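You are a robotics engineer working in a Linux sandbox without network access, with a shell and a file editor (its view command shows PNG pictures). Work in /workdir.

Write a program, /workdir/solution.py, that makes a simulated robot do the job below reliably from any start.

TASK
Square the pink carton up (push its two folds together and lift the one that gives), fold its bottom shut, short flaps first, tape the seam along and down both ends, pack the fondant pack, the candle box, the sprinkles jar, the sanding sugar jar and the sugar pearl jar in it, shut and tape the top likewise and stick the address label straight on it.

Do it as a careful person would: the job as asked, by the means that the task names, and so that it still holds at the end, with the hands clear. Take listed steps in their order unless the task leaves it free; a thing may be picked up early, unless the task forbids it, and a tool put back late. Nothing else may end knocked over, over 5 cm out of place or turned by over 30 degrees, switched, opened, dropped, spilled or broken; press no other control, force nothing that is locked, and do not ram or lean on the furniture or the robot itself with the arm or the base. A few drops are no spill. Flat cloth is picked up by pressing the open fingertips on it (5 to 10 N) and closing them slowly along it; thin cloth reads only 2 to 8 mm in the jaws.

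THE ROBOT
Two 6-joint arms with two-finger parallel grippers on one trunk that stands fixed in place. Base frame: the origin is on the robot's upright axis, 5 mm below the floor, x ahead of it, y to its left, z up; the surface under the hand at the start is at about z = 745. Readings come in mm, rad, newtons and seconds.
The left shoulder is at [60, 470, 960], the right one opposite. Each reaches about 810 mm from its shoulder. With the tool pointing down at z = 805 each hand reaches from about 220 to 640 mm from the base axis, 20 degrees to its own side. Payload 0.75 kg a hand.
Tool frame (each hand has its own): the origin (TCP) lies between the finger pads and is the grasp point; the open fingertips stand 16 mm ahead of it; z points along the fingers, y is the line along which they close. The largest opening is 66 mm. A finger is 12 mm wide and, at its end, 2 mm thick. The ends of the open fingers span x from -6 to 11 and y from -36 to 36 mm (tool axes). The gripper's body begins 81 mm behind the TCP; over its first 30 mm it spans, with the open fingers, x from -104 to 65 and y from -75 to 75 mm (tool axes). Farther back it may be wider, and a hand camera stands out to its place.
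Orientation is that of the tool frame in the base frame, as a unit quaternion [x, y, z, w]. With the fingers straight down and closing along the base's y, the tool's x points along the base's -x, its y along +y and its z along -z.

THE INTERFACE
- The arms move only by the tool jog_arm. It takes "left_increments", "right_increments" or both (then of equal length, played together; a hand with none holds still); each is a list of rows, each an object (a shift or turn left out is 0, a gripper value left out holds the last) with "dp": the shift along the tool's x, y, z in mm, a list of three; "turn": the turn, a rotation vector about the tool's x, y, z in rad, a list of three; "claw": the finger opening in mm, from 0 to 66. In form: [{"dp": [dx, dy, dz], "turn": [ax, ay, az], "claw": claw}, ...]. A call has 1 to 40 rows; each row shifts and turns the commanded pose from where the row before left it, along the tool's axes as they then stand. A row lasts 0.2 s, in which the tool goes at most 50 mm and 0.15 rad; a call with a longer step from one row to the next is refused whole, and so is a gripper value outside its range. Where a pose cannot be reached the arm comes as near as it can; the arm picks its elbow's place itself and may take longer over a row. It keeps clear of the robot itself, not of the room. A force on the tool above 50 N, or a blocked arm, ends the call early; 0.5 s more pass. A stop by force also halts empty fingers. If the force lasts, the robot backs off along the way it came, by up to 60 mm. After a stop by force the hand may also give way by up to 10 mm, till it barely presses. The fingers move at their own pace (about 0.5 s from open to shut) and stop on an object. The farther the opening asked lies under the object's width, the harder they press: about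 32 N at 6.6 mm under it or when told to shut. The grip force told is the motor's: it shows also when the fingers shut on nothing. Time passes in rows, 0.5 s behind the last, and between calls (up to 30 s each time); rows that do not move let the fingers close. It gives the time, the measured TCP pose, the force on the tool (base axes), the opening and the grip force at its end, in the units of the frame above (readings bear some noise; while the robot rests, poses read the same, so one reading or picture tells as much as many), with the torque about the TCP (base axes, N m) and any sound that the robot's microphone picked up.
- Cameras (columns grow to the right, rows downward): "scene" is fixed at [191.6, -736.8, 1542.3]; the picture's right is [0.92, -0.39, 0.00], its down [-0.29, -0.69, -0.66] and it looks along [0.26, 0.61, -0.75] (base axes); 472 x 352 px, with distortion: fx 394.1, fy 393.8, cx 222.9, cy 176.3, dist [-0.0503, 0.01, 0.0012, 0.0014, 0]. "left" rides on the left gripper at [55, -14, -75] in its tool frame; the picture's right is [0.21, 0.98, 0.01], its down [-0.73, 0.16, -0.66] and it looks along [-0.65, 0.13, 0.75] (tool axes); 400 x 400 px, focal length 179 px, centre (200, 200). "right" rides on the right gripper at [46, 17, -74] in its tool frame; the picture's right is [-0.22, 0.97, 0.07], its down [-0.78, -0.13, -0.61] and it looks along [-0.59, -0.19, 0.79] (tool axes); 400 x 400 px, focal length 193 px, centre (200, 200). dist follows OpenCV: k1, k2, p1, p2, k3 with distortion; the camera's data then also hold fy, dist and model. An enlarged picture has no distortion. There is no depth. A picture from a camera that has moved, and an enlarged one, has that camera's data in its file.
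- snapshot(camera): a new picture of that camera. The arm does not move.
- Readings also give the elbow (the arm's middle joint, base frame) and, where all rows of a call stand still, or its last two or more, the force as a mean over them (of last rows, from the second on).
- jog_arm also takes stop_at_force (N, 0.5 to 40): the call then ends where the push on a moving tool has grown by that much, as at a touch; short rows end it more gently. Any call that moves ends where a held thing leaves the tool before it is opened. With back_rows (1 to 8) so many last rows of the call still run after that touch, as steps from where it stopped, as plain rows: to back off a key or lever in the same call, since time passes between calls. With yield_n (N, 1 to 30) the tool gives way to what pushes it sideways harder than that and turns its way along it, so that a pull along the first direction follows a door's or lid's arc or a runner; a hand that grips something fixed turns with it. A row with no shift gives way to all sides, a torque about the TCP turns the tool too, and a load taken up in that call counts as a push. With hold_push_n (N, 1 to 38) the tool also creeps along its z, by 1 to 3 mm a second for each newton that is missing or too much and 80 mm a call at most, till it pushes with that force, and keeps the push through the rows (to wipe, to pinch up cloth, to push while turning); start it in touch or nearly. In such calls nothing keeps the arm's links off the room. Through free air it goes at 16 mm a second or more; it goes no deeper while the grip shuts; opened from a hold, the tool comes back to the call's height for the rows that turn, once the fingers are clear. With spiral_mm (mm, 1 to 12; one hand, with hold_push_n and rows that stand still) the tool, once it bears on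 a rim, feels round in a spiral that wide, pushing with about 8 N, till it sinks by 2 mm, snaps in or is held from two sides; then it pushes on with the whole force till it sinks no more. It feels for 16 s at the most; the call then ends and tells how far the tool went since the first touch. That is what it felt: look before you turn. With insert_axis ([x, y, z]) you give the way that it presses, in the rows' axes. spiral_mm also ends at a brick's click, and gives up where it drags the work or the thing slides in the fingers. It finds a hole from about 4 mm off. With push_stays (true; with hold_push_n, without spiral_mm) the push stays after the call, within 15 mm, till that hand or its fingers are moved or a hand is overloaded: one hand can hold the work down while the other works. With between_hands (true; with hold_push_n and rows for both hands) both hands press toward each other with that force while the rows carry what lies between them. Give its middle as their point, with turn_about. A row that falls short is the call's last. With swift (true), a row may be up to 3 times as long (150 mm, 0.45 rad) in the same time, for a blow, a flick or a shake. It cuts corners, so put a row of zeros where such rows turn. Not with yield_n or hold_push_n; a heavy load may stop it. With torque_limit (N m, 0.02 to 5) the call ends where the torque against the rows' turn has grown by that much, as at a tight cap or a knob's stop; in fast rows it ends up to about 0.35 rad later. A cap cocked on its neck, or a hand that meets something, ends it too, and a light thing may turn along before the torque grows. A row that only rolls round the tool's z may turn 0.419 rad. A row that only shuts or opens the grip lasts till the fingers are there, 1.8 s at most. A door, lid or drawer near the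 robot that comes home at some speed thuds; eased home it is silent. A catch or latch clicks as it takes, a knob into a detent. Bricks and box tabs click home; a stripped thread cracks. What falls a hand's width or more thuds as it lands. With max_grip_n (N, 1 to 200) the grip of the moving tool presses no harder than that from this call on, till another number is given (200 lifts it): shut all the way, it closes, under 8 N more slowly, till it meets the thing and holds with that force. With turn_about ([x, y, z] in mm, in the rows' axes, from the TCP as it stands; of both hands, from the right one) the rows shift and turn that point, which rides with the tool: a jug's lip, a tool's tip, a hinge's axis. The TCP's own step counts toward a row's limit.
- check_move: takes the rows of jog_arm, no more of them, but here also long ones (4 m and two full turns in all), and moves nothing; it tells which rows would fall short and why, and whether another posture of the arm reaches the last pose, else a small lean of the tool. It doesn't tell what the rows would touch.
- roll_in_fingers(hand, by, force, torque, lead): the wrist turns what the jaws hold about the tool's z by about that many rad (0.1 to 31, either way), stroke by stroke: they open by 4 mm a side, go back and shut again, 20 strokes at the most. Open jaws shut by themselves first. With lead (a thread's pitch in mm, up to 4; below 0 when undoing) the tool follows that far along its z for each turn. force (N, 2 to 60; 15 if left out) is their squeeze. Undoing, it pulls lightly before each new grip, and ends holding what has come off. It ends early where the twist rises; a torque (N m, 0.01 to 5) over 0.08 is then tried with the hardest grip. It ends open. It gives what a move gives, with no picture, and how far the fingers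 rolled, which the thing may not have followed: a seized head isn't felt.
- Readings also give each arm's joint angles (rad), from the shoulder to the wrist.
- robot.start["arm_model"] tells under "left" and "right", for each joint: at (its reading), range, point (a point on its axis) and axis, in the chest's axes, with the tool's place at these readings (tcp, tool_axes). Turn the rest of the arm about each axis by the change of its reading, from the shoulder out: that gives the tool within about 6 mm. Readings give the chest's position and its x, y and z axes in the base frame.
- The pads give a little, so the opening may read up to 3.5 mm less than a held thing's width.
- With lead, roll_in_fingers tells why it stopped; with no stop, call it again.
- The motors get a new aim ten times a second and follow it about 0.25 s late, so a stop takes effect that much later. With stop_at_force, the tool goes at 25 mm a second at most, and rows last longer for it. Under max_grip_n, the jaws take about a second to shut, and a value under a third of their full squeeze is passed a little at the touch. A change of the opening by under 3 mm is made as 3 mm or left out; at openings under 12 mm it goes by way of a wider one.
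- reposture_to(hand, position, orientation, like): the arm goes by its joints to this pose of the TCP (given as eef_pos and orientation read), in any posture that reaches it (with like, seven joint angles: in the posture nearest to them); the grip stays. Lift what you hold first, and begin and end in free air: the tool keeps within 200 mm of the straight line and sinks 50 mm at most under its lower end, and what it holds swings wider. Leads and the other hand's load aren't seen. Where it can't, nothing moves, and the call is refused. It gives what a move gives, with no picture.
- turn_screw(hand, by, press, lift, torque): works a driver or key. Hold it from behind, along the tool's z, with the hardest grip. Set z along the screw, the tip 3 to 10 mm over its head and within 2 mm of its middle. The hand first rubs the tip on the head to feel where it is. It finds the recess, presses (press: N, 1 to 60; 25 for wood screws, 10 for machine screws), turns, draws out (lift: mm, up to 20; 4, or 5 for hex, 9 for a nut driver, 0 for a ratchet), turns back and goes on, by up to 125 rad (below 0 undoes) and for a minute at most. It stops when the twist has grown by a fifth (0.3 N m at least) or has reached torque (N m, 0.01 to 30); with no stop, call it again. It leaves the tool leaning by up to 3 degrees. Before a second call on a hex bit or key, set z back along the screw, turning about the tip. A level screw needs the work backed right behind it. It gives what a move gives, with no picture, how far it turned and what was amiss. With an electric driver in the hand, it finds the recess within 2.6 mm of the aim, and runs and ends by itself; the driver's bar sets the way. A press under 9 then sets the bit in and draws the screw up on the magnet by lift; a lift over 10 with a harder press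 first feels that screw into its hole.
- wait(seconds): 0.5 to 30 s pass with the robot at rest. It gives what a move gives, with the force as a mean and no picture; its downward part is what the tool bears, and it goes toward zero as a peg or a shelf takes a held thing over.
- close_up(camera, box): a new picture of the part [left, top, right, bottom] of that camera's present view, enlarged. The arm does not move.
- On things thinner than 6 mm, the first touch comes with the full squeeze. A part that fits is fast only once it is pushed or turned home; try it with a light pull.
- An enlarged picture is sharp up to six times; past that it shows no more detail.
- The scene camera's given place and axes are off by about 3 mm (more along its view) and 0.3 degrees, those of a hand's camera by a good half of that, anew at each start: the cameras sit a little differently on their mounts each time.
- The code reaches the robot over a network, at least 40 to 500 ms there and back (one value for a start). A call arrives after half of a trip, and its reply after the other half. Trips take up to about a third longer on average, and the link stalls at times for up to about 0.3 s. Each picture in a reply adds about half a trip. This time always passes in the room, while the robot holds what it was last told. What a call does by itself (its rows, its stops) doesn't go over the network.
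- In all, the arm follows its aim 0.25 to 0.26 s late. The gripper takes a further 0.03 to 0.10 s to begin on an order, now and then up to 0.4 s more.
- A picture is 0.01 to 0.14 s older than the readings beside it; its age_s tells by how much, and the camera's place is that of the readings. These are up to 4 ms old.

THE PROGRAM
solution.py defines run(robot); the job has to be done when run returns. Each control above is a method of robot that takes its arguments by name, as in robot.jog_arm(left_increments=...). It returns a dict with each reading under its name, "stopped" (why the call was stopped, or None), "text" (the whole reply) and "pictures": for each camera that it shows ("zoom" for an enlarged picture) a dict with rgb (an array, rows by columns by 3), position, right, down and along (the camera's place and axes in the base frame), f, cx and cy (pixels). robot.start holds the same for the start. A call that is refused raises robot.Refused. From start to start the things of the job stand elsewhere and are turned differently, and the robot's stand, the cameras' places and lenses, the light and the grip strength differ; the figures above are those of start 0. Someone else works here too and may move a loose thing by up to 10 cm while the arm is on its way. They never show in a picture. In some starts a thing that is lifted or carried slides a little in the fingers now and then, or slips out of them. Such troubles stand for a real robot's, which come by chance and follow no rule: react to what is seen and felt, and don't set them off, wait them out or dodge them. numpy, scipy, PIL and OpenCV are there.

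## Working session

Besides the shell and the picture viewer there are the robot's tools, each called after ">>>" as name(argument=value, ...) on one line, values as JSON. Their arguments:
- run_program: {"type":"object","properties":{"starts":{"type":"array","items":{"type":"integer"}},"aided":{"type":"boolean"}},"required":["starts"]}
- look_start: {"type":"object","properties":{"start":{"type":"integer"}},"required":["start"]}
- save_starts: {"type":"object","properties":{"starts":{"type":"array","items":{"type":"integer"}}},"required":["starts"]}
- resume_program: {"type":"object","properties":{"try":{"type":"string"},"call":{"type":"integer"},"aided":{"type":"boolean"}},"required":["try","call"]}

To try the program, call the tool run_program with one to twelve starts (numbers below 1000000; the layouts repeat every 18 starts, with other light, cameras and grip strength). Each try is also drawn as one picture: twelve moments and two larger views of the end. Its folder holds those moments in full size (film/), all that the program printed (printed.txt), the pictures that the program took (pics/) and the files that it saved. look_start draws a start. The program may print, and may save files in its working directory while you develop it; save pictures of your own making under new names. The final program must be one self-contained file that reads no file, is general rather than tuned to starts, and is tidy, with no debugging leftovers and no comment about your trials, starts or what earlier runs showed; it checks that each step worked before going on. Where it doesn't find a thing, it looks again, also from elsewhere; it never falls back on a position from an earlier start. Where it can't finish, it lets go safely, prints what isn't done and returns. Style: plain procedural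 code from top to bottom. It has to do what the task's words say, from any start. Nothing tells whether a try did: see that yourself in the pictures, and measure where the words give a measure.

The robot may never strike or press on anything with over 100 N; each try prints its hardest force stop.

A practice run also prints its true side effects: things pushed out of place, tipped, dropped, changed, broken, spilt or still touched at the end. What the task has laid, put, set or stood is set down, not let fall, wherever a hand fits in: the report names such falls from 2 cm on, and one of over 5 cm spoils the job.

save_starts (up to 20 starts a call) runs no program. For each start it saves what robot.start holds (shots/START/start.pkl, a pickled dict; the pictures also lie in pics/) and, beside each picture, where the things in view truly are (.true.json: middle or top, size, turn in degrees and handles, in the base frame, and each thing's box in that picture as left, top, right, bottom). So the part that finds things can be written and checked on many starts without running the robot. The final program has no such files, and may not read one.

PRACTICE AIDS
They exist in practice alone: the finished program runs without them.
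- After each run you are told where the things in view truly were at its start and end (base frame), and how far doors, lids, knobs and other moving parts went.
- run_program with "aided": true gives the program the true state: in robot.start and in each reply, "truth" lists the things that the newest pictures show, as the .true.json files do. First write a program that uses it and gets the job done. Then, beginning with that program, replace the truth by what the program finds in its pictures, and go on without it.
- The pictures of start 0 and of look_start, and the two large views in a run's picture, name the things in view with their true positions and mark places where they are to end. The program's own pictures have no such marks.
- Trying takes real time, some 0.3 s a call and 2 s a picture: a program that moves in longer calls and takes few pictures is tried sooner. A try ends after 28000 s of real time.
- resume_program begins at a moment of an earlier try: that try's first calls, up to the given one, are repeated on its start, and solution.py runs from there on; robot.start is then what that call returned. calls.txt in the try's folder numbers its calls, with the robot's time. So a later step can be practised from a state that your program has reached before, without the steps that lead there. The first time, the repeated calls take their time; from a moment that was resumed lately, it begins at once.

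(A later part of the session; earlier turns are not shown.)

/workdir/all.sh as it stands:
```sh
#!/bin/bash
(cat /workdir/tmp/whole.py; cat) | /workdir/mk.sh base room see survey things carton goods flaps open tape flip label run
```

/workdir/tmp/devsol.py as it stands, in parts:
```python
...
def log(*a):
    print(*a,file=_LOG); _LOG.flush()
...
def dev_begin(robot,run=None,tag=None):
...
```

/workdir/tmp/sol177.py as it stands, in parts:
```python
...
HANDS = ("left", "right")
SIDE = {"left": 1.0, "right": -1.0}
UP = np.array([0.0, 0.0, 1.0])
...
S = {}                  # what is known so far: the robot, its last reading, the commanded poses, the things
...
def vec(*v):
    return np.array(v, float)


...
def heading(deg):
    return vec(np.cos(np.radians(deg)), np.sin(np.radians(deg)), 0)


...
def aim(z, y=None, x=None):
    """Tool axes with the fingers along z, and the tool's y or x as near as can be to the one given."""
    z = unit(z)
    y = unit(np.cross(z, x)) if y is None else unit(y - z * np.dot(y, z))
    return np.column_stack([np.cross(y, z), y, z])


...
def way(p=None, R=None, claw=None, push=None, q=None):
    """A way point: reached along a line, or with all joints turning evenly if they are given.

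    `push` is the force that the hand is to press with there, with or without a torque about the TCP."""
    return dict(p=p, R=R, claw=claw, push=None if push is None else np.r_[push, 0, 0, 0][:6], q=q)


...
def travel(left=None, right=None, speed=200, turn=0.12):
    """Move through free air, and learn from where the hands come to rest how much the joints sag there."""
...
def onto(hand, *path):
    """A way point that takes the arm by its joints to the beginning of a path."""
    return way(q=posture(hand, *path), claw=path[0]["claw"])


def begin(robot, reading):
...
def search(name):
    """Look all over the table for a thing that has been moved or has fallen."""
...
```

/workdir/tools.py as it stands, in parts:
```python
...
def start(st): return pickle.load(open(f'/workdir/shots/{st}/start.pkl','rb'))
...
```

```bash
cd /workdir && cat tmp/whole.py mk.sh; sed -n 1,191p src/dev.py
```

```text
def s_survey(): survey(); gauge()
DSTEPS=[('survey',s_survey,1),('square',open_carton,3),('stood',stand_on_end,3),('bshut',shut_end,4),('btape',tape_end,1),
 ('flip',turn_over,1),('splay',open_top,3),('pack',pack,3),('tshut',shut_end,4),('ttape',tape_end,1),('label',stick_label,1)]
def steps(first=None,last=None):
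    N=[s[0] for s in DSTEPS]; S.setdefault('held',None); S.setdefault('astray',set())
    for k,f,n in DSTEPS[N.index(first) if first else 0:N.index(last)+1 if last else None]: S['step']=k; attempt(f,n); mark(k)
def tried(first=None,last=None):
    import traceback
    try: steps(first,last); log('END ok')
    except Exception as e:
        log('END',S['step'],repr(e)[:200],[(f.name,f.lineno) for f in traceback.extract_tb(e.__traceback__)][3:8]); peek(vec(400,-165,800),330)
#!/bin/bash
# usage: mk.sh parts... < experiment
cd /workdir; cat > tmp/exp.py; (for p in "$@"; do cat src/$p.py; done; cat src/dev.py tmp/exp.py; cat <<'F'

_run=run
def run(robot):
    import traceback
    try: _run(robot)
    except Exception as e:
        log('EXC',repr(e)[:300],[(f.name,f.lineno) for f in traceback.extract_tb(e.__traceback__)][1:],traceback.extract_tb(e.__traceback__)[1].line[:80])
F
) > solution.py; python3 -m py_compile solution.py

# ================================================================ practice harness
import json, pickle, copy, os, time as _time
np.set_printoptions(precision=1,suppress=True,linewidth=200)
_LOG=open('log.txt','a')
def log(*a):
    print(*a,file=_LOG); _LOG.flush()
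TR={}
from scipy.optimize import least_squares
def force(hand): return np.array(S["reading"][hand + "_wrist_force"], float)
class Dev:
    def __init__(s,robot,n=0):
        s.r=robot; s.n=n; s.start=robot.start; s.Refused=robot.Refused; s.take(robot.start); s.rec=open('rec.pkl','ab')
    def take(s,r):
        if r.get('truth'):
            for t in r['truth']: t['n']=s.n; TR[t['name'].replace('pink carton ','')]=t
    def __getattr__(s,name):
        f=getattr(s.r,name)
        def g(**k):
            r=f(**k); s.n+=1; s.take(r)
            d={a:b for a,b in r.items() if a not in('pictures',)}
            d['pics']={c:{a:b for a,b in p.items() if a!='rgb'} for c,p in r.get('pictures',{}).items()}
            for c,p in r.get('pictures',{}).items():
                cv2.imwrite(f'p{s.n:04d}.png',p['rgb'][:,:,::-1])
            pickle.dump((s.n,name,{a:b for a,b in k.items() if 'incre' not in a},d,copy.deepcopy({k:S.get(k) for k in('command','trim')+STATE})),s.rec); s.rec.flush()
            extra=[l for l in r.get('text','').split('\n') if l and not l.startswith(('time','left_','right_','chest','left joints','right joints','stops so far'))]
            if extra and name not in('snapshot','close_up'): log(f'  [{s.n}]',' | '.join(extra)[:260])
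            return r
        return g
def mark(tag):
    n=S['robot'].n
    pickle.dump((n,{k:v for k,v in S.items() if k!='robot'},TR),open(f'state_{tag}.pkl','wb'))
    log('MARK',tag,'call',n,'t',S['reading']['time'],_time.strftime('%H:%M:%S'))
def dev_begin(robot,run=None,tag=None):
    if run is None:
        S.update(robot=Dev(robot),reading=robot.start); return
    import glob
    n,st,tr=pickle.load(open(sorted(glob.glob(f'/workdir/runs/{run}*/state_{tag}.pkl'),key=len)[0],'rb'))
    TR.update(tr); S.update(st); S['robot']=Dev(robot,n)
    [t.setdefault('lying',False) for t in S['things'].values()]
    for k in STATE: S.setdefault(k,{h:np.zeros(6) for h in HANDS})
    if 'left_eef_pos' in robot.start: S['reading']=robot.start
def rep(tag='',hands=HANDS):
    s=f"[{S['robot'].n}] {tag} t={S['reading']['time']}"
    for h in ([hands] if isinstance(hands,str) else hands):
        s+=f" | {h[0]} p{pose(h)[0].astype(int)} e{(pose(h)[0]-aimed(h)[0]).round().astype(int)} F{force(h).astype(int)} M{(10*moment(h)).round().astype(int)} w{opening(h)}"
    log(s)
def _proj(c,P):
    d=np.asarray(P,float)-c['position']; z=d@c['along']
    return np.array([c['cx']+c['f']*(d@c['right'])/z,c['cy']+c['f']*(d@c['down'])/z]),c['f']/z
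PEEK=False
def peek(P,half=220,tag=''):
    if not PEEK: return
    if 'devcam' not in S: S['devcam']={k:v for k,v in S['robot'].snapshot(camera='scene')['pictures']['scene'].items() if k!='rgb'}
    (u,v),k=_proj(S['devcam'],P); w=min(half*k,235); h=w*0.745
    u=np.clip(u,w,472-w); v=np.clip(v,h,352-h)
    S['robot'].close_up(camera='scene',box=[int(u-w),int(v-h),int(u+w),int(v+h)])
    tell(tag)
def tell(tag=''):
    n=S['robot'].n
    s=' '.join(f"{''.join(w[0] for w in k.split())}={t['now']:.0f}" for k,t in sorted(TR.items(),key=lambda e:e[0].split()[::-1]) if 'now' in t and t['n']==n)
    for k in ("pink carton",):
        t=TR.get(k)
        if t and t['n']==n: s+=f" {k[-6:]}:{np.array(t.get('centre',t.get('top'))).astype(int)} y{t['yaw']:.0f} t{t.get('tilt')}"
    log(f'[{n}] {tag} TRUE',s)
def dev_at(robot,run,n,tag):
    """resume at call n (a picture call, or one followed by another call) of a run"""
    import glob
    dev_begin(robot,run,tag); S['robot'].n=n
    for t in TR.values(): t['n']=min(t['n'],n-1)
    with open(sorted(glob.glob(f'/workdir/runs/{run}*/rec.pkl'),key=len)[0],'rb') as f:
        while True:
            r=pickle.load(f)
            if r[0]<=n and 'left_eef_pos' in r[3]: S['reading']=r[3]
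            if r[0]==n+1: S.update(r[4]); break

OFF6={'left':np.radians([-1,.8,-.7,2.4,.7,-3.7]),'right':np.radians([-1.5,1.4,-1.5,2.7,2.9,4.7])}
def adopt(off=OFF6):
    S['offset']=off; S['aim']={h:joints_for(h,*S['command'][h],joints(h))+off[h] for h in HANDS}; S['lead']={h:np.zeros(6) for h in HANDS}; S['trim']={h:np.zeros(6) for h in HANDS}
def true_carton():
    """origin = centre of the front wall's inner face; axes a,b,n; wall angle"""
    n0=max(t['n'] for k,t in TR.items() if 'flap' in k or 'wall' in k); ts={k:t for k,t in TR.items() if t['n']==n0}
    th=next((t['now'] if k!='back wall' else 180-t['now'] for k,t in ts.items() if 'wall' in k),None)
    if th is None: th=TR['left wall']['now']
    d=vec(np.cos(np.radians(th)),0,np.sin(np.radians(th))); A=[];B=[]
    mid={'front':vec(0,0,0),'back':150*d,'left':vec(-110,0,0)+75*d,'right':vec(110,0,0)+75*d}; nn=vec(d[2],0,-d[0]); o={'front':-UP,'back':UP,'left':-nn,'right':nn}
    for k,t in ts.items():
        w=k.split()
        if w[-1]=='wall': A.append(mid[w[0]]+1.5*o[w[0]]); B.append(t['centre'])
        if k=='pink carton': A.append(-1.5*UP); B.append(t['centre'])
        if w[-1]=='flap': A.append(mid[w[0]]+1.5*o[w[0]]+vec(0,(1 if w[1]=='top' else -1)*(47 if w[0] in HANDS else 50.5),0)); B.append(t['pivot'])
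    A=np.array(A);B=np.array(B); R=Rotation.align_vectors(B-B.mean(0),A-A.mean(0))[0].as_matrix()
    return B.mean(0)-R@A.mean(0),R,th
def frame(end=-1):
    """middle of the long flaps' hinges at the upper end, seam direction (pointing right or ahead), and the direction across"""
    O,F,th=true_carton(); a=unit(F[:,0]*vec(1,1,0)); a*=np.sign(a@vec(1,-1,0))
    return O+F@vec(75*np.cos(np.radians(th)),50.5*np.sign(F[2,1]),75*np.sin(np.radians(th))),a,np.cross(UP,a)
def truth0(st):
    return {t['name'].replace('pink carton ',''):t for c in ('scene','left','right') for t in json.load(open(f'/workdir/shots/{st%18}/pics/000_{c}.true.json'))['things']}
def true_gun():
    """roller middle and gun axes in the right tool's frame"""
    g=TR['blue tape gun']; p,R=pose('right'); H=vec(*g['handles'][0]); G0=R@spin(vec(0,1,0),-10)@np.diag([-1.,1,-1])
    def f(r):
        G=rotmat(r)@G0
        return np.r_[H+G@vec(92.9,16.6,0)-g['centre'],wrap(bearing(G[:,0])-g['yaw'])*np.hypot(*G[:2,0]),np.degrees(np.arccos(G[2,2]))-g['tilt'],.5*(np.abs(G[2])@g['size']-np.diff(g['foot_top_z'])),r]
    G=rotmat(least_squares(f,vec(.01,.01,0)).x)@G0
    return R.T@(H+S['gauge']+G@vec(232,-33.5,0)-p),R.T@G
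def gunrep(C,a,m):
    P,G=true_gun(); p,R=pose('right'); log('   roller',np.array([a,m,UP])@(p+R@P-C),'in hand',(P-ROLLER).round(),np.degrees(rotvec(G@np.diag([-1.,1,-1]))),'lean %.1f'%np.degrees(np.arctan2((R@G)[:,0]@a,-(R@G)[2,0])),'skew %.1f cant %.1f'%(np.degrees((R@G)[:,2]@a),np.degrees((R@G)[2,2])))
def gauge():
    """shift from the true frame to the program's, by the flat carton"""
    O,F,th=true_carton(); S['gauge']=vec(*S['flat'][:2],S['table']+3)-O-75*F[:,0]; log('gauge',S['gauge'])
TN={'fondant pack':'fondant pack','candle box':'candle box','red jar':'sprinkles jar','blue jar':'sanding sugar jar','white jar':'sugar pearl jar','label':'address label','gun':'blue tape gun'}
def seen_log(k,n,score,doubt,agree):
    if 'gauge' not in S or TN.get(k) not in TR: return
    t=TR[TN[k]]; c=vec(*(t['handles'][0] if k=='gun' else t['centre']))+S['gauge']
    log(f"[{S['robot'].n}] seen {k}",n[:3].round(),'err',np.r_[n[:2]-c[:2],0 if 'jar' in k else wrap(n[2]-t['yaw']-90*(k=='label'),180)],f'sc {score:.2f}',doubt[:2],agree)
def carton_log(shape,n,views,inside,around,agree):
    e=''
    try:
        O,F,th=true_carton(); c={'lying_faces':O,'standing_faces':frame()[0]}.get(shape.__name__,O+75*F[:,0])+S['gauge']
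        e=np.r_[n[:2]-c[:2],wrap(n[2]-bearing(F[:,0]),180)],round(th)
    except Exception as x: pass
    log(f"[{S['robot'].n}] carton",n.round(),'err',*e,f'in {inside:.2f} out {around:.2f}',agree); tell() if len(n)>4 else 0
    pickle.dump((shape.__name__,n,S.get('height'),[{k:x for k,x in v.items() if k not in('smooth','tint','light')} for v in views],copy.deepcopy(TR)),open(f"v{S['robot'].n:04d}.pkl",'wb'))
    ims=[]
    for v in views:
        im=v['rgb'].copy()
        for ring in project(v,shape(*n)): cv2.polylines(im,[ring.round().astype(np.int32)],True,(0,255,0),1)
        ims.append(cv2.resize(im,(400,400)))
    cv2.imwrite(f"c{S['robot'].n:04d}.png",np.hstack(ims)[:,:,::-1])
def dev_from(robot,run,tag):
    """resume whichever try of the run(s) matches robot.start"""
    import glob
    best=[]
    for f in glob.glob(f'/workdir/runs/{run}*/state_{tag}.pkl'): best.append(pickle.load(open(f,'rb')))
    def far(b):
        if 'left_eef_pos' in robot.start: return sum(np.abs(np.subtract(b[1]['reading'][h+'_eef_pos'],robot.start[h+'_eef_pos'])).sum() for h in HANDS)
        return 0
    if 'left_eef_pos' not in robot.start and len(best)>1: robot.start=robot.wait(seconds=.5); k=1
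    else: k=0
    n,st,tr=min(best,key=far); TR.update(tr); S.update(st); S['robot']=Dev(robot,n+k); [t.setdefault('lying',False) for t in S['things'].values()]
    if 'left_eef_pos' in robot.start: S['reading']=robot.start
def tips():
    C,a,m=S['box']; log('   tips',*[f"{h[0]}{(np.array([a,m,UP])@(pose(h)[0]+pose(h)[1]@vec(0,(opening(h)/2+1)*(-1 if h=='left' else 1),16)-C)).round()} F{(np.array([a,m,UP])@force(h)).round()}" for h in HANDS])
def zoom(cam,P,half=40):
    v=snap(cam); u,w=project(v,P); k=half*v['f']/((P-v['eye'])@v['axes'][:,2]); k=max(k,20); u,w=np.clip([u,w],k,399-k)
    S['robot'].close_up(camera=cam,box=[int(u-k),int(w-k),int(u+k),int(w+k)]); log('zoom',S['robot'].n)
def rp(box):
    C,a,m=box; Mz=pose('right')[1][:,2]@moment('right'); peek(C,240)
    if not PEEK: return log('[%d] Mz %.2f'%(S['robot'].n,Mz))
    if 'blue tape gun' in TR and 'gauge' in S: C1,a1,m1=frame(); _LOG.write('Mz %.2f moved %s'%(Mz,(np.array([a,m])@(C1+S['gauge']-C)).round())); gunrep(C1+S['gauge'],a1,m1)
def far_view(C=None):
    C,a,m=frame() if C is None else C; P=C+113*a-25*UP
    ws=[looking(C+s*a+k*m+z*UP,P,r) for s,k,z in ((200,-130,40),(180,-130,40),(160,-130,30),(150,-130,30)) for r in (0,30,-30,60,-60,90,-90)]
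    travel(right=onto('right',next(w for w in ws if reaches('right',w)))); zoom('right',P,70)

def inside_log(k,thing):
    t=TR.get(TN[k])
    if t and 'gauge' in S:
        C,a,m=carton_box(); c=vec(*t['centre'])+S['gauge']
        log('   inside',k,'true',np.array([a,m,UP])@(c-C),'tilt',t['tilt'],'yaw',t['yaw'],'err',thing['centre']-c,'yaw',round(bearing(thing['axes'][:,0])),thing['size'].round())
def sabotage(seed,names,lo=0.55,hi=1.0):
    """let each of these things fall once, somewhere on its way into the carton"""
    global put
    real=put; rng=np.random.default_rng(seed); todo=list(names)
    def put(hand,name,places,R,height):
        if name in todo and hand=='right' and gaps(places[0][None],S['carton blocks'][:1])[0]<0:
            todo.remove(name); A=aloft(hand,*aimed(hand),height); B=aloft(hand,places[0],R,height); f=min(rng.uniform(lo,hi+.15),1)
            q=posture(hand,A)*(1-f)+posture(hand,B)*f
            travel(right=[A,way(q=q)]); move(right=[way(claw=66),way()]); log('SABOTAGE',name,round(f,2)); let_go(hand,66)
            t=TR[TN[name]]; C,a,m=carton_box(); log('   fell to',np.array([a,m,UP])@(vec(*t['centre'])+S['gauge']-C),t['tilt'])
            return None
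        return real(hand,name,places,R,height)

def topple(seed,names,hands=HANDS):
    """let each of these things fall once soon after it was lifted"""
    global put
    real=put; rng=np.random.default_rng(seed); todo=list(names)
    def put(hand,name,places,R,height):
        if name in todo and hand in hands:
            todo.remove(name); p,Q=aimed(hand)
            ws=[w for w in [aloft(hand,p,spin(heading(rng.uniform(0,360)),42)@Q,100) for _ in range(30)] if reaches(hand,way(p,Q),w)]
            travel(**{hand:ws[0]}); move(**{hand:[way(claw=66),way()]}); log('SABOTAGE',name); move(**{hand:aloft(hand,p,Q,170)}); let_go(hand,66)
            t=TR[TN[name]]; log('   fell to',t['centre'],t['tilt'])
            return None
        return real(hand,name,places,R,height)

def where(e):
    import traceback
    return ' '.join(f.name for f in traceback.extract_tb(e.__traceback__)[2:])
```

```bash
cd /workdir && echo "def run(robot): dev_begin(robot); tried(None,'square')" | ./all.sh && echo ok
```

```text
ok
```

>>> run_program(starts=[167], aided=true)

```text
start 167: the program ran to its end; ended at 233 s after 131 calls; force stops 0; side effects: none; picture: runs/179_start167/film.png
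truly, at the start (base frame, mm): fondant pack middle [351.0, 80.0, 756.0], turned 67.0 degrees; pink carton inside top [488.0, -233.0, 820.0], turned -129.0 degrees; candle box middle [327.0, -70.0, 753.0], turned -95.0 degrees; sprinkles jar middle [473.0, -67.0, 778.0], turned -144.0 degrees; sanding sugar jar middle [361.0, 177.0, 778.0], turned -167.0 degrees; sugar pearl jar middle [435.0, 39.0, 778.0], turned 125.0 degrees; address label middle [580.0, -49.0, 817.0], turned -101.0 degrees; label feeder middle [606.0, -54.0, 779.0], turned -101.0 degrees; pink carton left bottom flap middle [479.0, -180.0, 750.0], turned to 0.0 degrees (shut 90.0, open 0.0); pink carton front bottom flap middle [454.0, -205.0, 743.0], turned to 0.0 degrees (shut 90.0, open 0.0); pink carton back bottom flap middle [359.0, -322.0, 752.0], turned to 0.0 degrees (shut 90.0, open 0.0); pink carton right bottom flap middle [340.0, -352.0, 746.0], turned to -0.0 degrees (shut 90.0, open 0.0); pink carton back wall middle [428.0, -378.0, 752.0], turned to 178.0 degrees (shut 90.0, open 0.0); pink carton left wall middle [545.0, -234.0, 750.0], turned to 2.0 degrees (shut 90.0, open 0.0); pink carton right wall middle [406.0, -405.0, 746.0], turned to 2.0 degrees (shut 90.0, open 0.0); pink carton back top flap middle [498.0, -434.0, 752.0], turned to 0.0 degrees (shut 90.0, open 0.0)
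truly, at the end (base frame, mm): pink carton middle [377.0, -292.0, 743.0], turned -88.0 degrees; fondant pack middle [351.0, 80.0, 756.0], turned 67.0 degrees; candle box middle [563.0, 125.0, 753.0], turned -57.0 degrees; sprinkles jar middle [465.0, 73.0, 778.0], turned -129.0 degrees; sanding sugar jar middle [361.0, 177.0, 778.0], turned -167.0 degrees; sugar pearl jar middle [443.0, 173.0, 778.0], turned 142.0 degrees; address label middle [580.0, -49.0, 817.0], turned -101.0 degrees; pink carton back bottom flap middle [288.0, -303.0, 897.0], turned to 0.0 degrees (shut 90.0, open 0.0); pink carton back wall middle [377.0, -299.0, 897.0], turned to 92.7 degrees (shut 90.0, open 0.0); pink carton right bottom flap middle [297.0, -411.0, 820.0], turned to 0.1 degrees (shut 90.0, open 0.0); pink carton right wall middle [382.0, -407.0, 820.0], turned to 87.3 degrees (shut 90.0, open 0.0); pink carton back top flap middle [466.0, -295.0, 897.0], turned to 0.0 degrees (shut 90.0, open 0.0); pink carton left bottom flap middle [287.0, -188.0, 820.0], turned to 0.0 degrees (shut 90.0, open 0.0); pink carton right top flap middle [467.0, -404.0, 820.0], turned to 0.0 degrees (shut 90.0, open 0.0); pink carton front bottom flap middle [288.0, -296.0, 743.0], turned to 0.2 degrees (shut 90.0, open 0.0); pink carton left wall middle [372.0, -184.0, 820.0], turned to 87.3 degrees (shut 90.0, open 0.0)
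truly, parts that move: pink carton left bottom flap turns from 90 (shut) to 0 (open) degrees: 0 at the start, 0 to 0 on the way, 0 at the end; pink carton front bottom flap turns from 90 (shut) to 0 (open) degrees: 0 at the start, 0 to 0.2 on the way, 0.2 at the end; pink carton back bottom flap turns from 90 (shut) to 0 (open) degrees: 0 at the start, 0 to 0 on the way, 0 at the end; pink carton right bottom flap turns from 90 (shut) to 0 (open) degrees: -0 at the start, -0 to 0.1 on the way, 0.1 at the end; pink carton back wall turns from 90 (shut) to 0 (open) degrees: 178 at the start, 45 to 178 on the way, 92.7 at the end; pink carton left wall turns from 90 (shut) to 0 (open) degrees: 2 at the start, 2 to 135 on the way, 87.3 at the end; pink carton right wall turns from 90 (shut) to 0 (open) degrees: 2 at the start, 2 to 135 on the way, 87.3 at the end; pink carton back top flap turns from 90 (shut) to 0 (open) degrees: 0 at the start, 0 to 0 on the way, 0 at the end
```

```bash
cd /workdir && cp tmp/sol177.py solution.py; cat runs/179*/log.txt | cut -c1-330 | tail -60
```

```text
[1] restate left [0 0 0 0 0 0] [ 0 -8 -1  1  0  0]
[2] restate right [0 0 0 0 0 0] [ 0 -3 -3  0  0  0]
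calibration 0.94 0.0
gauge [-3.2  1.9 -3.6]
MARK survey call 39 t 55.5 15:58:49
slide 6.0 [[472.0, -317.0, -129.0], [379.0, -319.0, -108.0], [385.0, -320.0, -87.0]]
slide 6.0 [[472.0, -317.0, -129.0], [379.0, -319.0, -108.0], [385.0, -320.0, -87.0]]
[44] seen white jar [437.  38. -90.] err [ 4.7 -3.1  0. ] sc 0.75 [0.1 0.1] jar 0.85 0.00
[47] grip white jar t=82.4 | l p[436  37 803] e[ 0  0 -3] F[-6  6  3] M[-1 -2  0] w43.4
shift white jar left 48 [444.4 171.1 807.1]
[50] restate left [ -2 -30 -47  -2  21   5] [ -2 -29 -19   0   0   3]
[52] put t=89.7 | l p[444 171 804] e[ 0  0 -3] F[-2  2  2] M[ 0  1 -1] w43.4
[58] seen candle box [328. -71.  81.] err [ 4.1 -3.2 -3.6] sc 0.71 [0.2 0.4] box 0.81 0.00
[59] seen candle box [328. -71.  81.] err [ 4.2 -3.4 -3.6] sc 0.79 [0.1 0.2] box 0.95 0.05
[62] grip candle box t=108.7 | l p[328 -74 756] e[ 1 -3 -1] F[-4  8  3] M[2 1 0] w38.9
shift candle box left 45 [566.7 122.2 757.8]
[66] put t=116.1 | l p[565 121 759] e[-1  0  2] F[ 3 -2  2] M[1 1 0] w38.9
[72] seen red jar [473. -67. -90.] err [ 3.3 -1.8  0. ] sc 0.77 [0.2 0.1] jar 0.92 0.00
[75] grip red jar t=135.4 | l p[474 -67 806] e[2 0 0] F[-4  9  2] M[1 0 0] w43.6
shift red jar left 44 [468.9  73.3 807.6]
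[78] restate left [  0 -28 -46   0   6 -10] [  0 -30 -13 -10  -7   3]
[80] put t=142.8 | l p[467  72 807] e[-2 -1  0] F[-7  8  3] M[1 0 1] w43.6
[85] carton [ 472. -317. -129.] err [-0.1  0.1  0.3] 2 in 0.91 out 0.00 
[88] slid t=162.2 | r p[ 391 -355  766] e[ 4 -3  1] F[-10  -1   7] M[ 1 -1 -2] w65.7
[90] restate right [  3 -14 -11   0 -14   0] [  2 -12 -13   0  -1   1]
goal [ 385. -320.  -87.] meant [ 385. -320.  -87.]
[94] carton [ 429. -314. -118.] err [-0.6  0.   0.2] 2 in 0.91 out 0.00 
[94] carton [ 429. -314. -118.] err [-0.6 -0.   0.2] 2 in 0.91 out 0.00 
[97] carton [ 429. -314. -118.] err [-0.6 -0.   0.2] 2 in 0.91 out 0.00 
[100] nudged t=181.5 | r p[ 502 -189  755] e[ 4 -2  2] F[ 9  5 -3] M[-1  0  1] w0.0
[103] restate right [-17  -4  -9  14  15 -21] [ -9  -3 -11  11   4 -13]
goal [ 385. -320.  -87.] meant [ 371.  -327.5  -93.1]
[106] carton [ 374. -330.  -87.] err [-1.  -0.7  0.5] 2 in 0.91 out 0.00 
[109] carton [ 374. -330.  -87.] err [-1.1 -0.7  0.6] 2 in 0.91 out 0.00 
at 7.0093534138751465
push 15 347
[122] 100 t=214.4 | l p[ 359 -135  748] e[-6 -2 -2] F[ 5 -1 -4] M[-17   1   2] w0.0 | r p[ 375 -311  910] e[ 2 -4  4] F[ -7 -13  13] M[-6  5 -1] w66.0
[125] 135 t=222.6 | l p[359 -12 937] e[-1  2 -2] F[ 7 -9 -3] M[-1 -1  0] w0.0 | r p[ 369 -260  867] e[-2  2  7] F[-13 -10  29] M[7 5 5] w64.6
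[131] carton [ 374. -292.  -87.   88.] err [ 0.9 -2.   0.4] 87 in 0.86 out 0.02 
MARK square call 131 t 232.1 16:01:14
END ok
```

```bash
cd /workdir && cat > solution.py <<'E'
def run(robot):
    print(robot.start['text'])
    print(robot.start['stopped'])
    raise SystemError('probe only')
E
```

```text
(no output)
```

>>> resume_program(try="178_start167", call=109)

```text
start 167: the program crashed; ended at 194 s after 0 calls; force stops 0; side effects: none; picture: runs/180_start167/film.png
truly, at the start (base frame, mm): fondant pack middle [351.0, 80.0, 756.0], turned 67.0 degrees; pink carton inside top [488.0, -233.0, 820.0], turned -129.0 degrees; candle box middle [327.0, -70.0, 753.0], turned -95.0 degrees; sprinkles jar middle [473.0, -67.0, 778.0], turned -144.0 degrees; sanding sugar jar middle [361.0, 177.0, 778.0], turned -167.0 degrees; sugar pearl jar middle [435.0, 39.0, 778.0], turned 125.0 degrees; address label middle [580.0, -49.0, 817.0], turned -101.0 degrees; label feeder middle [606.0, -54.0, 779.0], turned -101.0 degrees; pink carton left bottom flap middle [479.0, -180.0, 750.0], turned to 0.0 degrees (shut 90.0, open 0.0); pink carton front bottom flap middle [454.0, -205.0, 743.0], turned to 0.0 degrees (shut 90.0, open 0.0); pink carton back bottom flap middle [359.0, -322.0, 752.0], turned to 0.0 degrees (shut 90.0, open 0.0); pink carton right bottom flap middle [340.0, -352.0, 746.0], turned to -0.0 degrees (shut 90.0, open 0.0); pink carton back wall middle [428.0, -378.0, 752.0], turned to 178.0 degrees (shut 90.0, open 0.0); pink carton left wall middle [545.0, -234.0, 750.0], turned to 2.0 degrees (shut 90.0, open 0.0); pink carton right wall middle [406.0, -405.0, 746.0], turned to 2.0 degrees (shut 90.0, open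 0.0); pink carton back top flap middle [498.0, -434.0, 752.0], turned to 0.0 degrees (shut 90.0, open 0.0)
truly, at the end (base frame, mm): fondant pack middle [351.0, 80.0, 756.0], turned 67.0 degrees; pink carton inside top [332.0, -245.0, 820.0], turned -91.0 degrees; candle box middle [564.0, 126.0, 753.0], turned -56.0 degrees; sprinkles jar middle [467.0, 71.0, 778.0], turned -130.0 degrees; sanding sugar jar middle [361.0, 177.0, 778.0], turned -167.0 degrees; sugar pearl jar middle [446.0, 170.0, 778.0], turned 142.0 degrees; address label middle [580.0, -49.0, 817.0], turned -101.0 degrees; pink carton back bottom flap middle [285.0, -394.0, 752.0], turned to 0.0 degrees (shut 90.0, open 0.0); pink carton right bottom flap middle [288.0, -429.0, 746.0], turned to 0.0 degrees (shut 90.0, open 0.0); pink carton front bottom flap middle [287.0, -244.0, 743.0], turned to 0.0 degrees (shut 90.0, open 0.0); pink carton back wall middle [373.0, -396.0, 752.0], turned to 178.0 degrees (shut 90.0, open 0.0); pink carton right wall middle [373.0, -431.0, 746.0], turned to 2.0 degrees (shut 90.0, open 0.0); pink carton left bottom flap middle [292.0, -209.0, 750.0], turned to 0.0 degrees (shut 90.0, open 0.0); pink carton left wall middle [377.0, -211.0, 750.0], turned to 2.0 degrees (shut 90.0, open 0.0); pink carton back top flap middle [462.0, -397.0, 752.0], turned to 0.0 degrees (shut 90.0, open 0.0); pink carton right top flap middle [458.0, -432.0, 746.0], turned to 0.0 degrees (shut 90.0, open 0.0)
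truly, parts that move: pink carton left bottom flap turns from 90 (shut) to 0 (open) degrees: 0 at the start, 0 to 0 on the way, 0 at the end; pink carton front bottom flap turns from 90 (shut) to 0 (open) degrees: 0 at the start, 0 to 0 on the way, 0 at the end; pink carton back bottom flap turns from 90 (shut) to 0 (open) degrees: 0 at the start, 0 to 0 on the way, 0 at the end; pink carton right bottom flap turns from 90 (shut) to 0 (open) degrees: -0 at the start, -0 to -0 on the way, 0 at the end; pink carton back wall turns from 90 (shut) to 0 (open) degrees: 178 at the start, 178 to 178 on the way, 178 at the end; pink carton left wall turns from 90 (shut) to 0 (open) degrees: 2 at the start, 2 to 2 on the way, 2 at the end; pink carton right wall turns from 90 (shut) to 0 (open) degrees: 2 at the start, 2 to 2 on the way, 2 at the end; pink carton back top flap turns from 90 (shut) to 0 (open) degrees: 0 at the start, 0 to 0 on the way, 0 at the end
time: 194.3
left_eef_pos: [321.7, 290.4, 1029.4]
left_orientation: [0.322, 0.843, -0.416, 0.115]
left_wrist_force: [8.1, -1.9, 1.5]
left_moment: [0.14, 0.01, 0.12]
left_gripper_width: 65.8
left_grip_force: 0.1
left_joint angles: [0.091, -0.199, 0.0, 2.149, 0.925, 1.339, -0.939]
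left_elbow: [59.1, 470.0, 1266.0]
right_eef_pos: [226.6, -366.0, 801.5]
right_orientation: [1.0, 0.007, 0.011, -0.002]
right_wrist_force: [1.4, 0.0, 4.3]
right_moment: [-0.02, 0.08, 0.02]
right_gripper_width: 0.0
right_grip_force: 18.0
right_joint angles: [0.567, -0.049, 0.0, 2.677, -0.021, 0.49, -2.571]
right_elbow: [97.8, -445.9, 1263.0]
right hand out of reach, approached as far as the arm can: row 29 (row 29: the arm would meet the robot's body; short by 33.0 mm and 0.0 rad)
right joints allow a turn about the tool's z of: [5.061, 0.0]
chest position: [-0.2, -0.0, 960.0]
chest axes: [[1.0, 0.0, 0.0], [0.0, 1.0, 0.0], [0.0, 0.0, 1.0]]
None
Traceback (most recent call last):
  File "solution.py", line 4, in run
    raise SystemError('probe only')
SystemError: probe only
```

```bash
cd /workdir && cp tmp/sol177.py solution.py
```

```text
(no output)
```

```bash
cd /workdir && cat src/goods.py; grep -n PLATFORM src/*.py | grep -v base_old | cut -c1-200
```

```text
# ---------------------------------------------------------------- the goods

GRIP_FORCE = {"fondant pack": 9, "candle box": 6, "red jar": 15, "blue jar": 15, "white jar": 15}
STRAIGHT = [(0, 0)]                                                 # how far a grip leans about the tool's x and y
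TILTS = [(0, tilt) for tilt in (0, -20, 20, -35, 35, -45, 45)]
LEANS = lattice((-15, 15, 3), (-20, 20, 3))
PLACES = {"fondant pack": (0, -8), "candle box": (0, -8), "red jar": (64, -34), "blue jar": (64, 36), "white jar": (-64, 0)}
SPARE_PLACES = [(-64, -34), (-64, 36), (64, 36), (64, -34)]


def carton_blocks(box, folds):
    """The carton's body and its upper flaps, which are folded in by the angles given."""
    C, a, m = box
    height = C[2] - S["table"]
    blocks = [block(C - height / 2 * UP, np.column_stack([a, m, UP]), (226, 156, height))]
    for flap, angle in folds.items():
        out, side, hinge, length = flap_hinge(box, flap)
        ray = spin(np.cross(out, UP), angle) @ UP
        blocks.append(block(hinge + 37.5 * ray, np.column_stack([side, ray, np.cross(side, ray)]), (length, 75, 12)))
    return blocks


def grip_point(thing):
    if thing["lying"]:
        return thing["centre"] + 14 * thing["axes"][:, 0] + 4 * UP
    return thing["centre"] + (thing["size"][2] / 2 - (5 if thing["round"] else 1)) * UP


def claw_for(thing, R):
    """The opening for a grip: narrower where the hand has to lean for lack of room."""
    return min(thing["size"][1] + (18 if "walls" in thing else 14 if abs(R[2, 1]) > 0.1 else 30), 66)


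def rights(thing, R):
    """Whether a lying jar can be stood up with this grip."""
    return thing["lying"] and R[:, 2] @ thing["axes"][:, 0] < -0.5


def best_grip(hand, thing, others, tilts):
    """The clearest way for a hand to take a thing from above, as its merit and the tool's axes."""
    p, grips, others = grip_point(thing), [(-1000, None)], thing.get("walls", others)
    tilts = LEANS if "walls" in thing and tilts is TILTS else tilts
    for yaw in range(0, 360, 15) if thing["round"] else (0, 22, -22, 180, 202, 158):
        for lean, tilt in tilts:
            R = aim(-UP, x=spin(UP, yaw) @ thing["axes"][:, 0]) @ rotmat(np.radians((lean, tilt, 0)))
            if reaches(hand, way(p - 80 * R[:, 2], R), way(p, R), way(p + 60 * UP, R)):
                room = gaps(np.vstack([hand_points(p - back * R[:, 2], R, claw_for(thing, R)) for back in (0, 30, 60)]), others).min()
                grips.append((min(room, 25) - 0.15 * abs(tilt) - 0.3 * abs(lean) - 0.2 * max(stretch(hand, p, R) - 570, 0)
                              - abs(posture(hand, way(p, R))[5]) - 12 * (yaw % 15 > 0) + 20 * (room > 3 and rights(thing, R)), R))
    if tilts is TILTS and not thing["round"] and max(merit for merit, _ in grips) < 0:
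        grips.append(best_grip(hand, thing, others, LEANS * (0.55, 1)))
    return max(grips, key=lambda grip: grip[0])


def aloft(hand, p, R, height):
    """A way point above p, drawn in toward the shoulder and turned to point down as far as the arm needs."""
    p, inward = vec(p[0], p[1], max(p[2], S["table"] + height)), unit(vec(60 - p[0], 470 * SIDE[hand] - p[1], 0))
    while stretch(hand, p, R) > 585:
        p = p + 5 * inward
    turns = [rotmat(t * np.cross(R[:, 2], -UP)) @ R for t in np.linspace(0, 1, 11)]
    return way(p, next((turn for turn in turns if reaches(hand, way(p, turn))), R))


def holds(hand, thing):
    return abs(opening(hand) - thing["size"][1]) < 11


def pick(hand, name, tilts):
    """Look at a thing from close above, take it and lift it. Gives the tool's axes, or None if that did not work."""
    thing = S["things"][name]
    p, R = grip_point(thing), best_grip(hand, thing, obstacles(name), tilts)[1]
    if R is None:
        search(name)
        raise Failed(f"the {name} is out of reach")
    over = way(p - 80 * R[:, 2], R, 66)
    travel(**{hand: [aloft(hand, *aimed(hand), 210), onto(hand, dict(aloft(hand, over["p"], R, 210), claw=66), over), over]})
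    if "walls" not in thing and not look_for(name, hand):
        return None
    turned = 0 if thing["round"] else wrap(bearing(S["things"][name]["axes"][:, 0]) - bearing(thing["axes"][:, 0]), 180)
    thing, R = S["things"][name], spin(UP, turned) @ R
    if np.linalg.norm(grip_point(thing) - p) > 12 or abs(turned) > 10:
        return None
    p = grip_point(thing)
    travel(**{hand: way(p - 40 * R[:, 2], R, claw_for(thing, R))})
    move(**{hand: [way(p), way()]}, speed=90)
    move(**{hand: [way(claw=0)] + [way()] * 4}, max_grip_n=GRIP_FORCE[name])
    rep('grip ' + name, hand)
    if holds(hand, thing):
        move(**{hand: way(p + 50 * UP)}, speed=120)
    if holds(hand, thing):
        note(name, S["seen"][name] + (0, 0, wrap(bearing(R[:, 1]) + 90 - S["seen"][name][2], 180), 0, 0, 0))
        S["held"] = name, hand, p, R
        return R
    let_go(hand, 66)
    search(name)
    return None


def let_go(hand, claw, strip=0):
    """Open the hand and draw it back; first it goes `strip` deeper, which frees what clings to a finger."""
    (p, R), S["held"] = aimed(hand), None
    move(**{hand: [way(claw=claw), way(), way(), way(p - strip * UP), way(), way(p),
                   way(p - 50 * R[:, 2]), aloft(hand, p - 50 * R[:, 2], R, 210)]}, speed=120, max_grip_n=200)


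def put(hand, name, places, R, height):
    """Carry a thing to the first of the places where it goes all the way down. Gives that place, or None if it slipped out."""
    thing = S["things"][name]
    for p in places:
        above = way(p + 60 * UP, R)
        travel(**{hand: aloft(hand, *aimed(hand), height)})
        if holds(hand, thing):
            travel(**{hand: [onto(hand, aloft(hand, p, R, height), above), above]})
        if holds(hand, thing):
            press_on(hand, [way(p), way()], speed=60)
        rep('put', hand)
        arrived = holds(hand, thing)
        if not arrived or pose(hand)[0][2] < p[2] + 12:
            let_go(hand, min(max(opening(hand), thing["size"][1]) + 10, 66), 18 if thing["round"] else 9)
            return p if arrived else None
    raise Failed(f"the {name} does not go down into its place")


def ease(name):
    """How well each hand can take a thing where it stands."""
    return {hand: best_grip(hand, S["things"][name], obstacles(name), TILTS)[0] for hand in HANDS}


def shift(name, spots, zones=()):
    """Take a thing to the best of the spots, out of the zones if it can be. Tells whether it was set down there.

    A spot is a place on the table, its merit and the turns allowed there. A lying jar is stood up on the way,
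    or else laid down with its lid toward the arm."""
    grips = ease(name)
    hand, other = HANDS if grips["left"] > min(grips["right"], 0) else HANDS[::-1]
    stand_back([other])
    p, R = None, pick(hand, name, TILTS)
    if R is not None:
        thing, others, ways = S["things"][name], obstacles(name), []
        tip, size = np.eye(3), S["seen"][name][3:]
        if rights(thing, R):
            tip, size = spin(thing["axes"][:, 1], -90), size[::-1]
        R, grip = tip @ R, tip @ (grip_point(thing) - thing["centre"]) + UP
        body = lattice((-0.5, 0.5, 4), (-0.5, 0.5, 3), (-0.3, 0.5, 3)) * size @ thing["axes"].T
        home = thing["centre"], -200, [S["seen"][name][2], *range(0, 360, 30)]
        for spot, merit, yaws in sorted(spots, key=lambda spot: -spot[1]) + [home]:
            if ways and merit + 24 < max(w[0] for w in ways):
                break
            centre = vec(spot[0], spot[1], S["table"] + size[2] / 2)
            if shape_of(name, size) == "lying jar":
                yaws = bearing(vec(60, 470 * SIDE[hand], 0) - centre) + vec(0, -45, 45)
            for yaw in yaws:
                Q = spin(UP, yaw - S["seen"][name][2])
                p = centre + Q @ grip
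                if reaches(hand, way(p - 50 * Q @ R[:, 2], Q @ R), way(p + 50 * UP, Q @ R), way(p, Q @ R)):
                    room = gaps(np.vstack([centre + body @ Q.T] + [hand_points(p + up * UP, Q @ R, 60) for up in (0, 40)]), others).min()
                    cost = 45 * (gaps(centre + body @ Q.T, zones).min() < 6) + abs(posture(hand, way(p, Q @ R))[5])
                    ways.append((min(room, 25, 8 * room - 21) + merit - cost, p, yaw, Q))
        if not ways:
            raise Failed(f"there is no place to set the {name} down")
        merit, p, yaw, Q = max(ways, key=lambda w: w[0])
        log('shift', name, hand, round(merit), p)
        spare = [w[1] for w in ways if w[2] == yaw and w[0] > merit - 25 and np.linalg.norm(w[1] - p) > 70]
        p = put(hand, name, [p] + spare[:1] + [vec(*thing["centre"][:2], p[2])], Q @ R, size[2] + (175 if "height" in S else 95))
        if p is None:
            search(name)
        else:
            note(name, np.r_[(p - Q @ grip)[:2], yaw, size])
    stand_back([hand])
    return p is not None


def free_spots(name, zones):
    """Spots on the left of the table, the better the farther they lie from the zones."""
    length, width, height = S["things"][name]["size"]
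    places = lattice((200, 640, 19), (0, 440, 19), (S["table"] + 20, 0, 1))
    room = gaps(np.array([places, places + (height - 20) * UP]), obstacles(name)).min(0)
    places = places[(on_table(places) > length / 2 + 10) & (room > width / 2 + 8)]
    merits = (0.2 * np.minimum(gaps(places, zones + [handover_zone()]), 70) - 15 * (gaps(places, zones) < width / 2 + 8)
              + 0.12 * np.minimum(on_table(places), 100) - 0.02 * np.linalg.norm(places[:, :2] - (330, 200), axis=1))
    return [(place, merit, range(0, 360, 30)) for place, merit in zip(places, merits)]


def clear(zones, but=None, least=-np.inf):
    """Take the goods that stand in the zones to the side, the easiest first, as far as they are easier than `least`."""
    goods = [name for name in GRIP_FORCE if name in S["things"] and name != but]
    for _ in range(15):
        names = [name for name in goods if gaps(footprint(S["things"][name]), zones).min() < 0]
        merit, name = max(((max(ease(name).values()), name) for name in names), default=(least, None))
        if merit <= least:
            return
        if shift(name, free_spots(name, zones), zones):
            goods.remove(name)
    raise Failed("no room could be made on the table")


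def handover_zone():
    """Where the left hand sets the goods down for the right one."""
    return block(S["work"] + (-75, 185, 0), spin(UP, -15), (120, 100, 200))


def hand_over(name):
    """Bring a thing to where the right hand can take it from straight above."""
    thing, zones = S["things"][name], [handover_zone()]
    clear(zones, name)
    for margin in ((40, 110, 200), (120, 140, 200)):
        merit = max(ease(name).values())
        if merit < 3 and "walls" not in thing:
            clear(zones + [dict(thing, size=thing["size"] + margin)], name, merit)
    places = zones[0]["centre"] + lattice((-40, 40, 5), (-30, 15, 4), (thing["size"][2] / 2, 0, 1)) @ zones[0]["axes"].T
    yaws = S["yaw"] + 90 + np.arange(0, 360, 30 if thing["round"] else 180)
    merits = [best_grip("right", dict(thing, centre=place, axes=spin(UP, yaws[0])), obstacles(name), STRAIGHT)[0] for place in places]
    spots = [(place, 2 * min(merit, 18) + 0.3 * min(inside, 90), yaws) for place, merit, inside in zip(places, merits, on_table(places))
             if inside > 28 and stretch("right", place + thing["size"][2] / 2 * UP, aim(-UP, x=heading(0))) < 584]
    shift(name, spots + free_spots(name, [thing]))


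def not_pink(view):
    return closed(likeness(view, S["pink"][view["camera"]] + (0.05, 0), (0.17, 0.08)) < 0.3)


def packed_goods():
    """The room that the goods in the carton take."""
    C, a, m = carton_box()
    axes = np.column_stack([a, m, UP])
    return [block(C + axes @ place, axes, size[[1, 0, 2]], "jar" in name) for name, (place, size) in S["packed"].items()]


def search_carton(name):
    """Look into the carton from four sides for a thing that has fallen in. Tells whether it was found."""
    C, a, m = set_carton(12, 60)
    axes, jar, votes = np.column_stack([a, m, UP]), "jar" in name, []
    cells = np.stack(np.meshgrid(np.arange(-94, -5, 4), np.arange(-108, 109, 3), np.arange(-72, 73, 3), indexing="ij"), -1)[..., [1, 2, 0]]
    grid = C + cells @ axes.T
    for s, t in ((-60, -50), (-60, 50), (25, 28), (80, -35)):
        travel(right=onto("right", looking(C + axes @ (s, t, 75), C + axes @ (max(s, -25), 0, -70), 0)))
        view = snap("right")
        packs = coloured(view, "green") + coloured(view, "yellow") > 0
        shown = np.where((view["light"] < 80) | packs & jar, np.nan, not_pink(view) if jar else coloured(view, KINDS[name][0]))
        eye = (view["eye"] - C) @ axes
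        at_rim = cells + (eye - cells) * cells[..., 2:] / (cells[..., 2:] - eye[2])
        votes.append(np.where((np.abs(at_rim[..., :2]) < (108, 73)).all(-1),
                              [sample(shown, project(view, level)) for level in grid], np.nan))
    stand_back(["right"])
    filled = np.nansum(votes, 0) > np.maximum(np.isfinite(votes).sum(0) - 0.5, 1.5)
    filled &= gaps(grid, [dict(good, size=good["size"] + (12, 12, 200)) for good in packed_goods() if jar]) > 0
    cuts = []
    for level, points in zip(filled, grid):
        count, labels = cv2.connectedComponents(np.uint8(swollen(~swollen(closed(level) == 0, 2), 2)))
        cuts.append(max([points[labels == k] for k in range(1, count + 1)], key=len))
    cut = [cut for cut in cuts if len(cut) >= 0.8 * max(map(len, cuts))][-1]
    log(f"[{S['robot'].n}] inside?", name, list(map(len, cuts)))
    if len(cut) < 70:
        return False
    spreads, ways = np.linalg.eigh(np.cov(cut[:, :2].T))
    size = min(sides(name), key=lambda size: abs(np.log(size[0] / size[1] * np.sqrt(spreads[0] / spreads[1]))))
    note(name, np.r_[cut.mean(0)[:2], bearing(ways[:, 1]), size])
    thing = S["things"][name]
    thing["centre"][2] = max(cut[0, 2] - size[2] / 2, thing["centre"][2] + 4)
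    thing["walls"] = packed_goods() + [block(C + axes @ (*middle, -50), axes, (300, 300, 100))
                                       for middle in ((260, 0), (-260, 0), (0, 225), (0, -225))]
    inside_log(name, thing)
    return True


def stands_at(p):
    """Whether something shows in the carton at this place."""
    see_carton()
    view = snap("right")
    return sample(not_pink(view), project(view, p + lattice((-15, 15, 7), (-15, 15, 7), (0, 0, 1))[None])).mean() > 0.3


def pack_one(name):
    for _ in range(12):
        box = C, a, m = set_carton(18, 60)
        S["carton blocks"] = carton_blocks(box, dict(zip(FLAPS, S["standing"][4:])))
        stand_back(["left"])
        if S["things"][name]["lying"]:
            shift(name, free_spots(name, []))
        elif best_grip("right", S["things"][name], obstacles(name), STRAIGHT)[0] < 6:
            hand_over(name)
        elif pick("right", name, STRAIGHT) is not None:
            thing = S["things"][name]
            height = grip_point(thing)[2] + 8 + (name == "candle box") * S["seen"]["fondant pack"][5]
            places = [vec(*(C + s * a + t * m)[:2], height) for s, t in [PLACES[name]] + SPARE_PLACES * thing["round"]]
            p = put("right", name, places, aim(-UP, x=-m), thing["size"][2] + 180)
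            if p is not None and stands_at(p):
                S["packed"][name] = np.array([a, m, UP]) @ (p + thing["centre"] - grip_point(thing) - C), thing["size"]
                return
            if np.linalg.norm((aimed("right")[0] - C)[:2]) > 130 or not search_carton(name):
                search(name)
    raise Failed(f"the {name} could not be packed")


def pack():
    S.setdefault("packed", {})
    for name in [name for name in GRIP_FORCE if name in S["things"]]:
        pack_one(name)
        del S["things"][name]
        mark(name.split()[0])
    S["carton blocks"] = []
    stand_back()
src/base.py:171:        if hand == "right" or p[0] > 400 or R[0, 2] < 0.4 or gaps(p + GRIPPER @ R.T, [PLATFORM]).min() > 14:
src/label.py:23:        room = min(gaps(hand_points(w["p"], w["R"], 30), carton_blocks(S["box"], {}) + [PLATFORM]).min() for w in ways)
src/open.py:119:    fixed = [thing for name, thing in S["things"].items() if name not in GRIP_FORCE] + [PLATFORM]
src/room.py:9:PLATFORM = block((0, 0, 783), np.eye(3), (356, 1200, 100))      # that the arms stand on
src/room.py:61:    return [b for name, b in S["things"].items() if name != but] + S["carton blocks"] + [PLATFORM]
src/tape.py:26:    swings, others = [], [S["things"]["leaflet"], PLATFORM, block(S["work"], spin(UP, S["yaw"]), (230, 170, 360))]
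```

```bash
cd /workdir && ./all.sh <<'E'
def run(robot):
    dev_begin(robot); begin(S['robot'], robot.start); S['table']=745
    out=[]
    for hand in HANDS:
        for xd in (0, 90, 270):
            R=aim(-UP,x=heading(xd))
            for y in (100,200,280,360,440,520):
                y*=SIDE[hand]
                try: travel(**{hand:onto(hand,way(vec(300,y,960),R,0))})
                except Failed as e: log(hand,xd,y,'no',e); continue
                row=[]
                for x in (190,210,230,250,270,290):
                    p,Q=S['command'][hand]
                    rows=[{'dp':(Q.T@(vec(x,y,960)-p)).tolist()}]+[{'dp':(Q.T@vec(0,0,-20)).tolist()}]*10
                    t=robot.check_move(**{hand+'_increments':rows})['text']
                    m=re.findall(r'short by ([\d.]+)',t); r=re.search(r'rows? (\d+)',t)
                    row.append(f"{x}:{'ok' if not m else (r[1]+'/'+m[-1]+('b' if 'body' in t else '?'))}")
                    if len(out)<2 and m: out.append(t); log(t)
                log(hand,xd,y,' '.join(row))
        travel(**{hand:onto(hand,way(vec(330,450*SIDE[hand],1020),aim(-UP,x=heading(180)),0))})
    raise SystemExit
E
```

```text
(no output)
```

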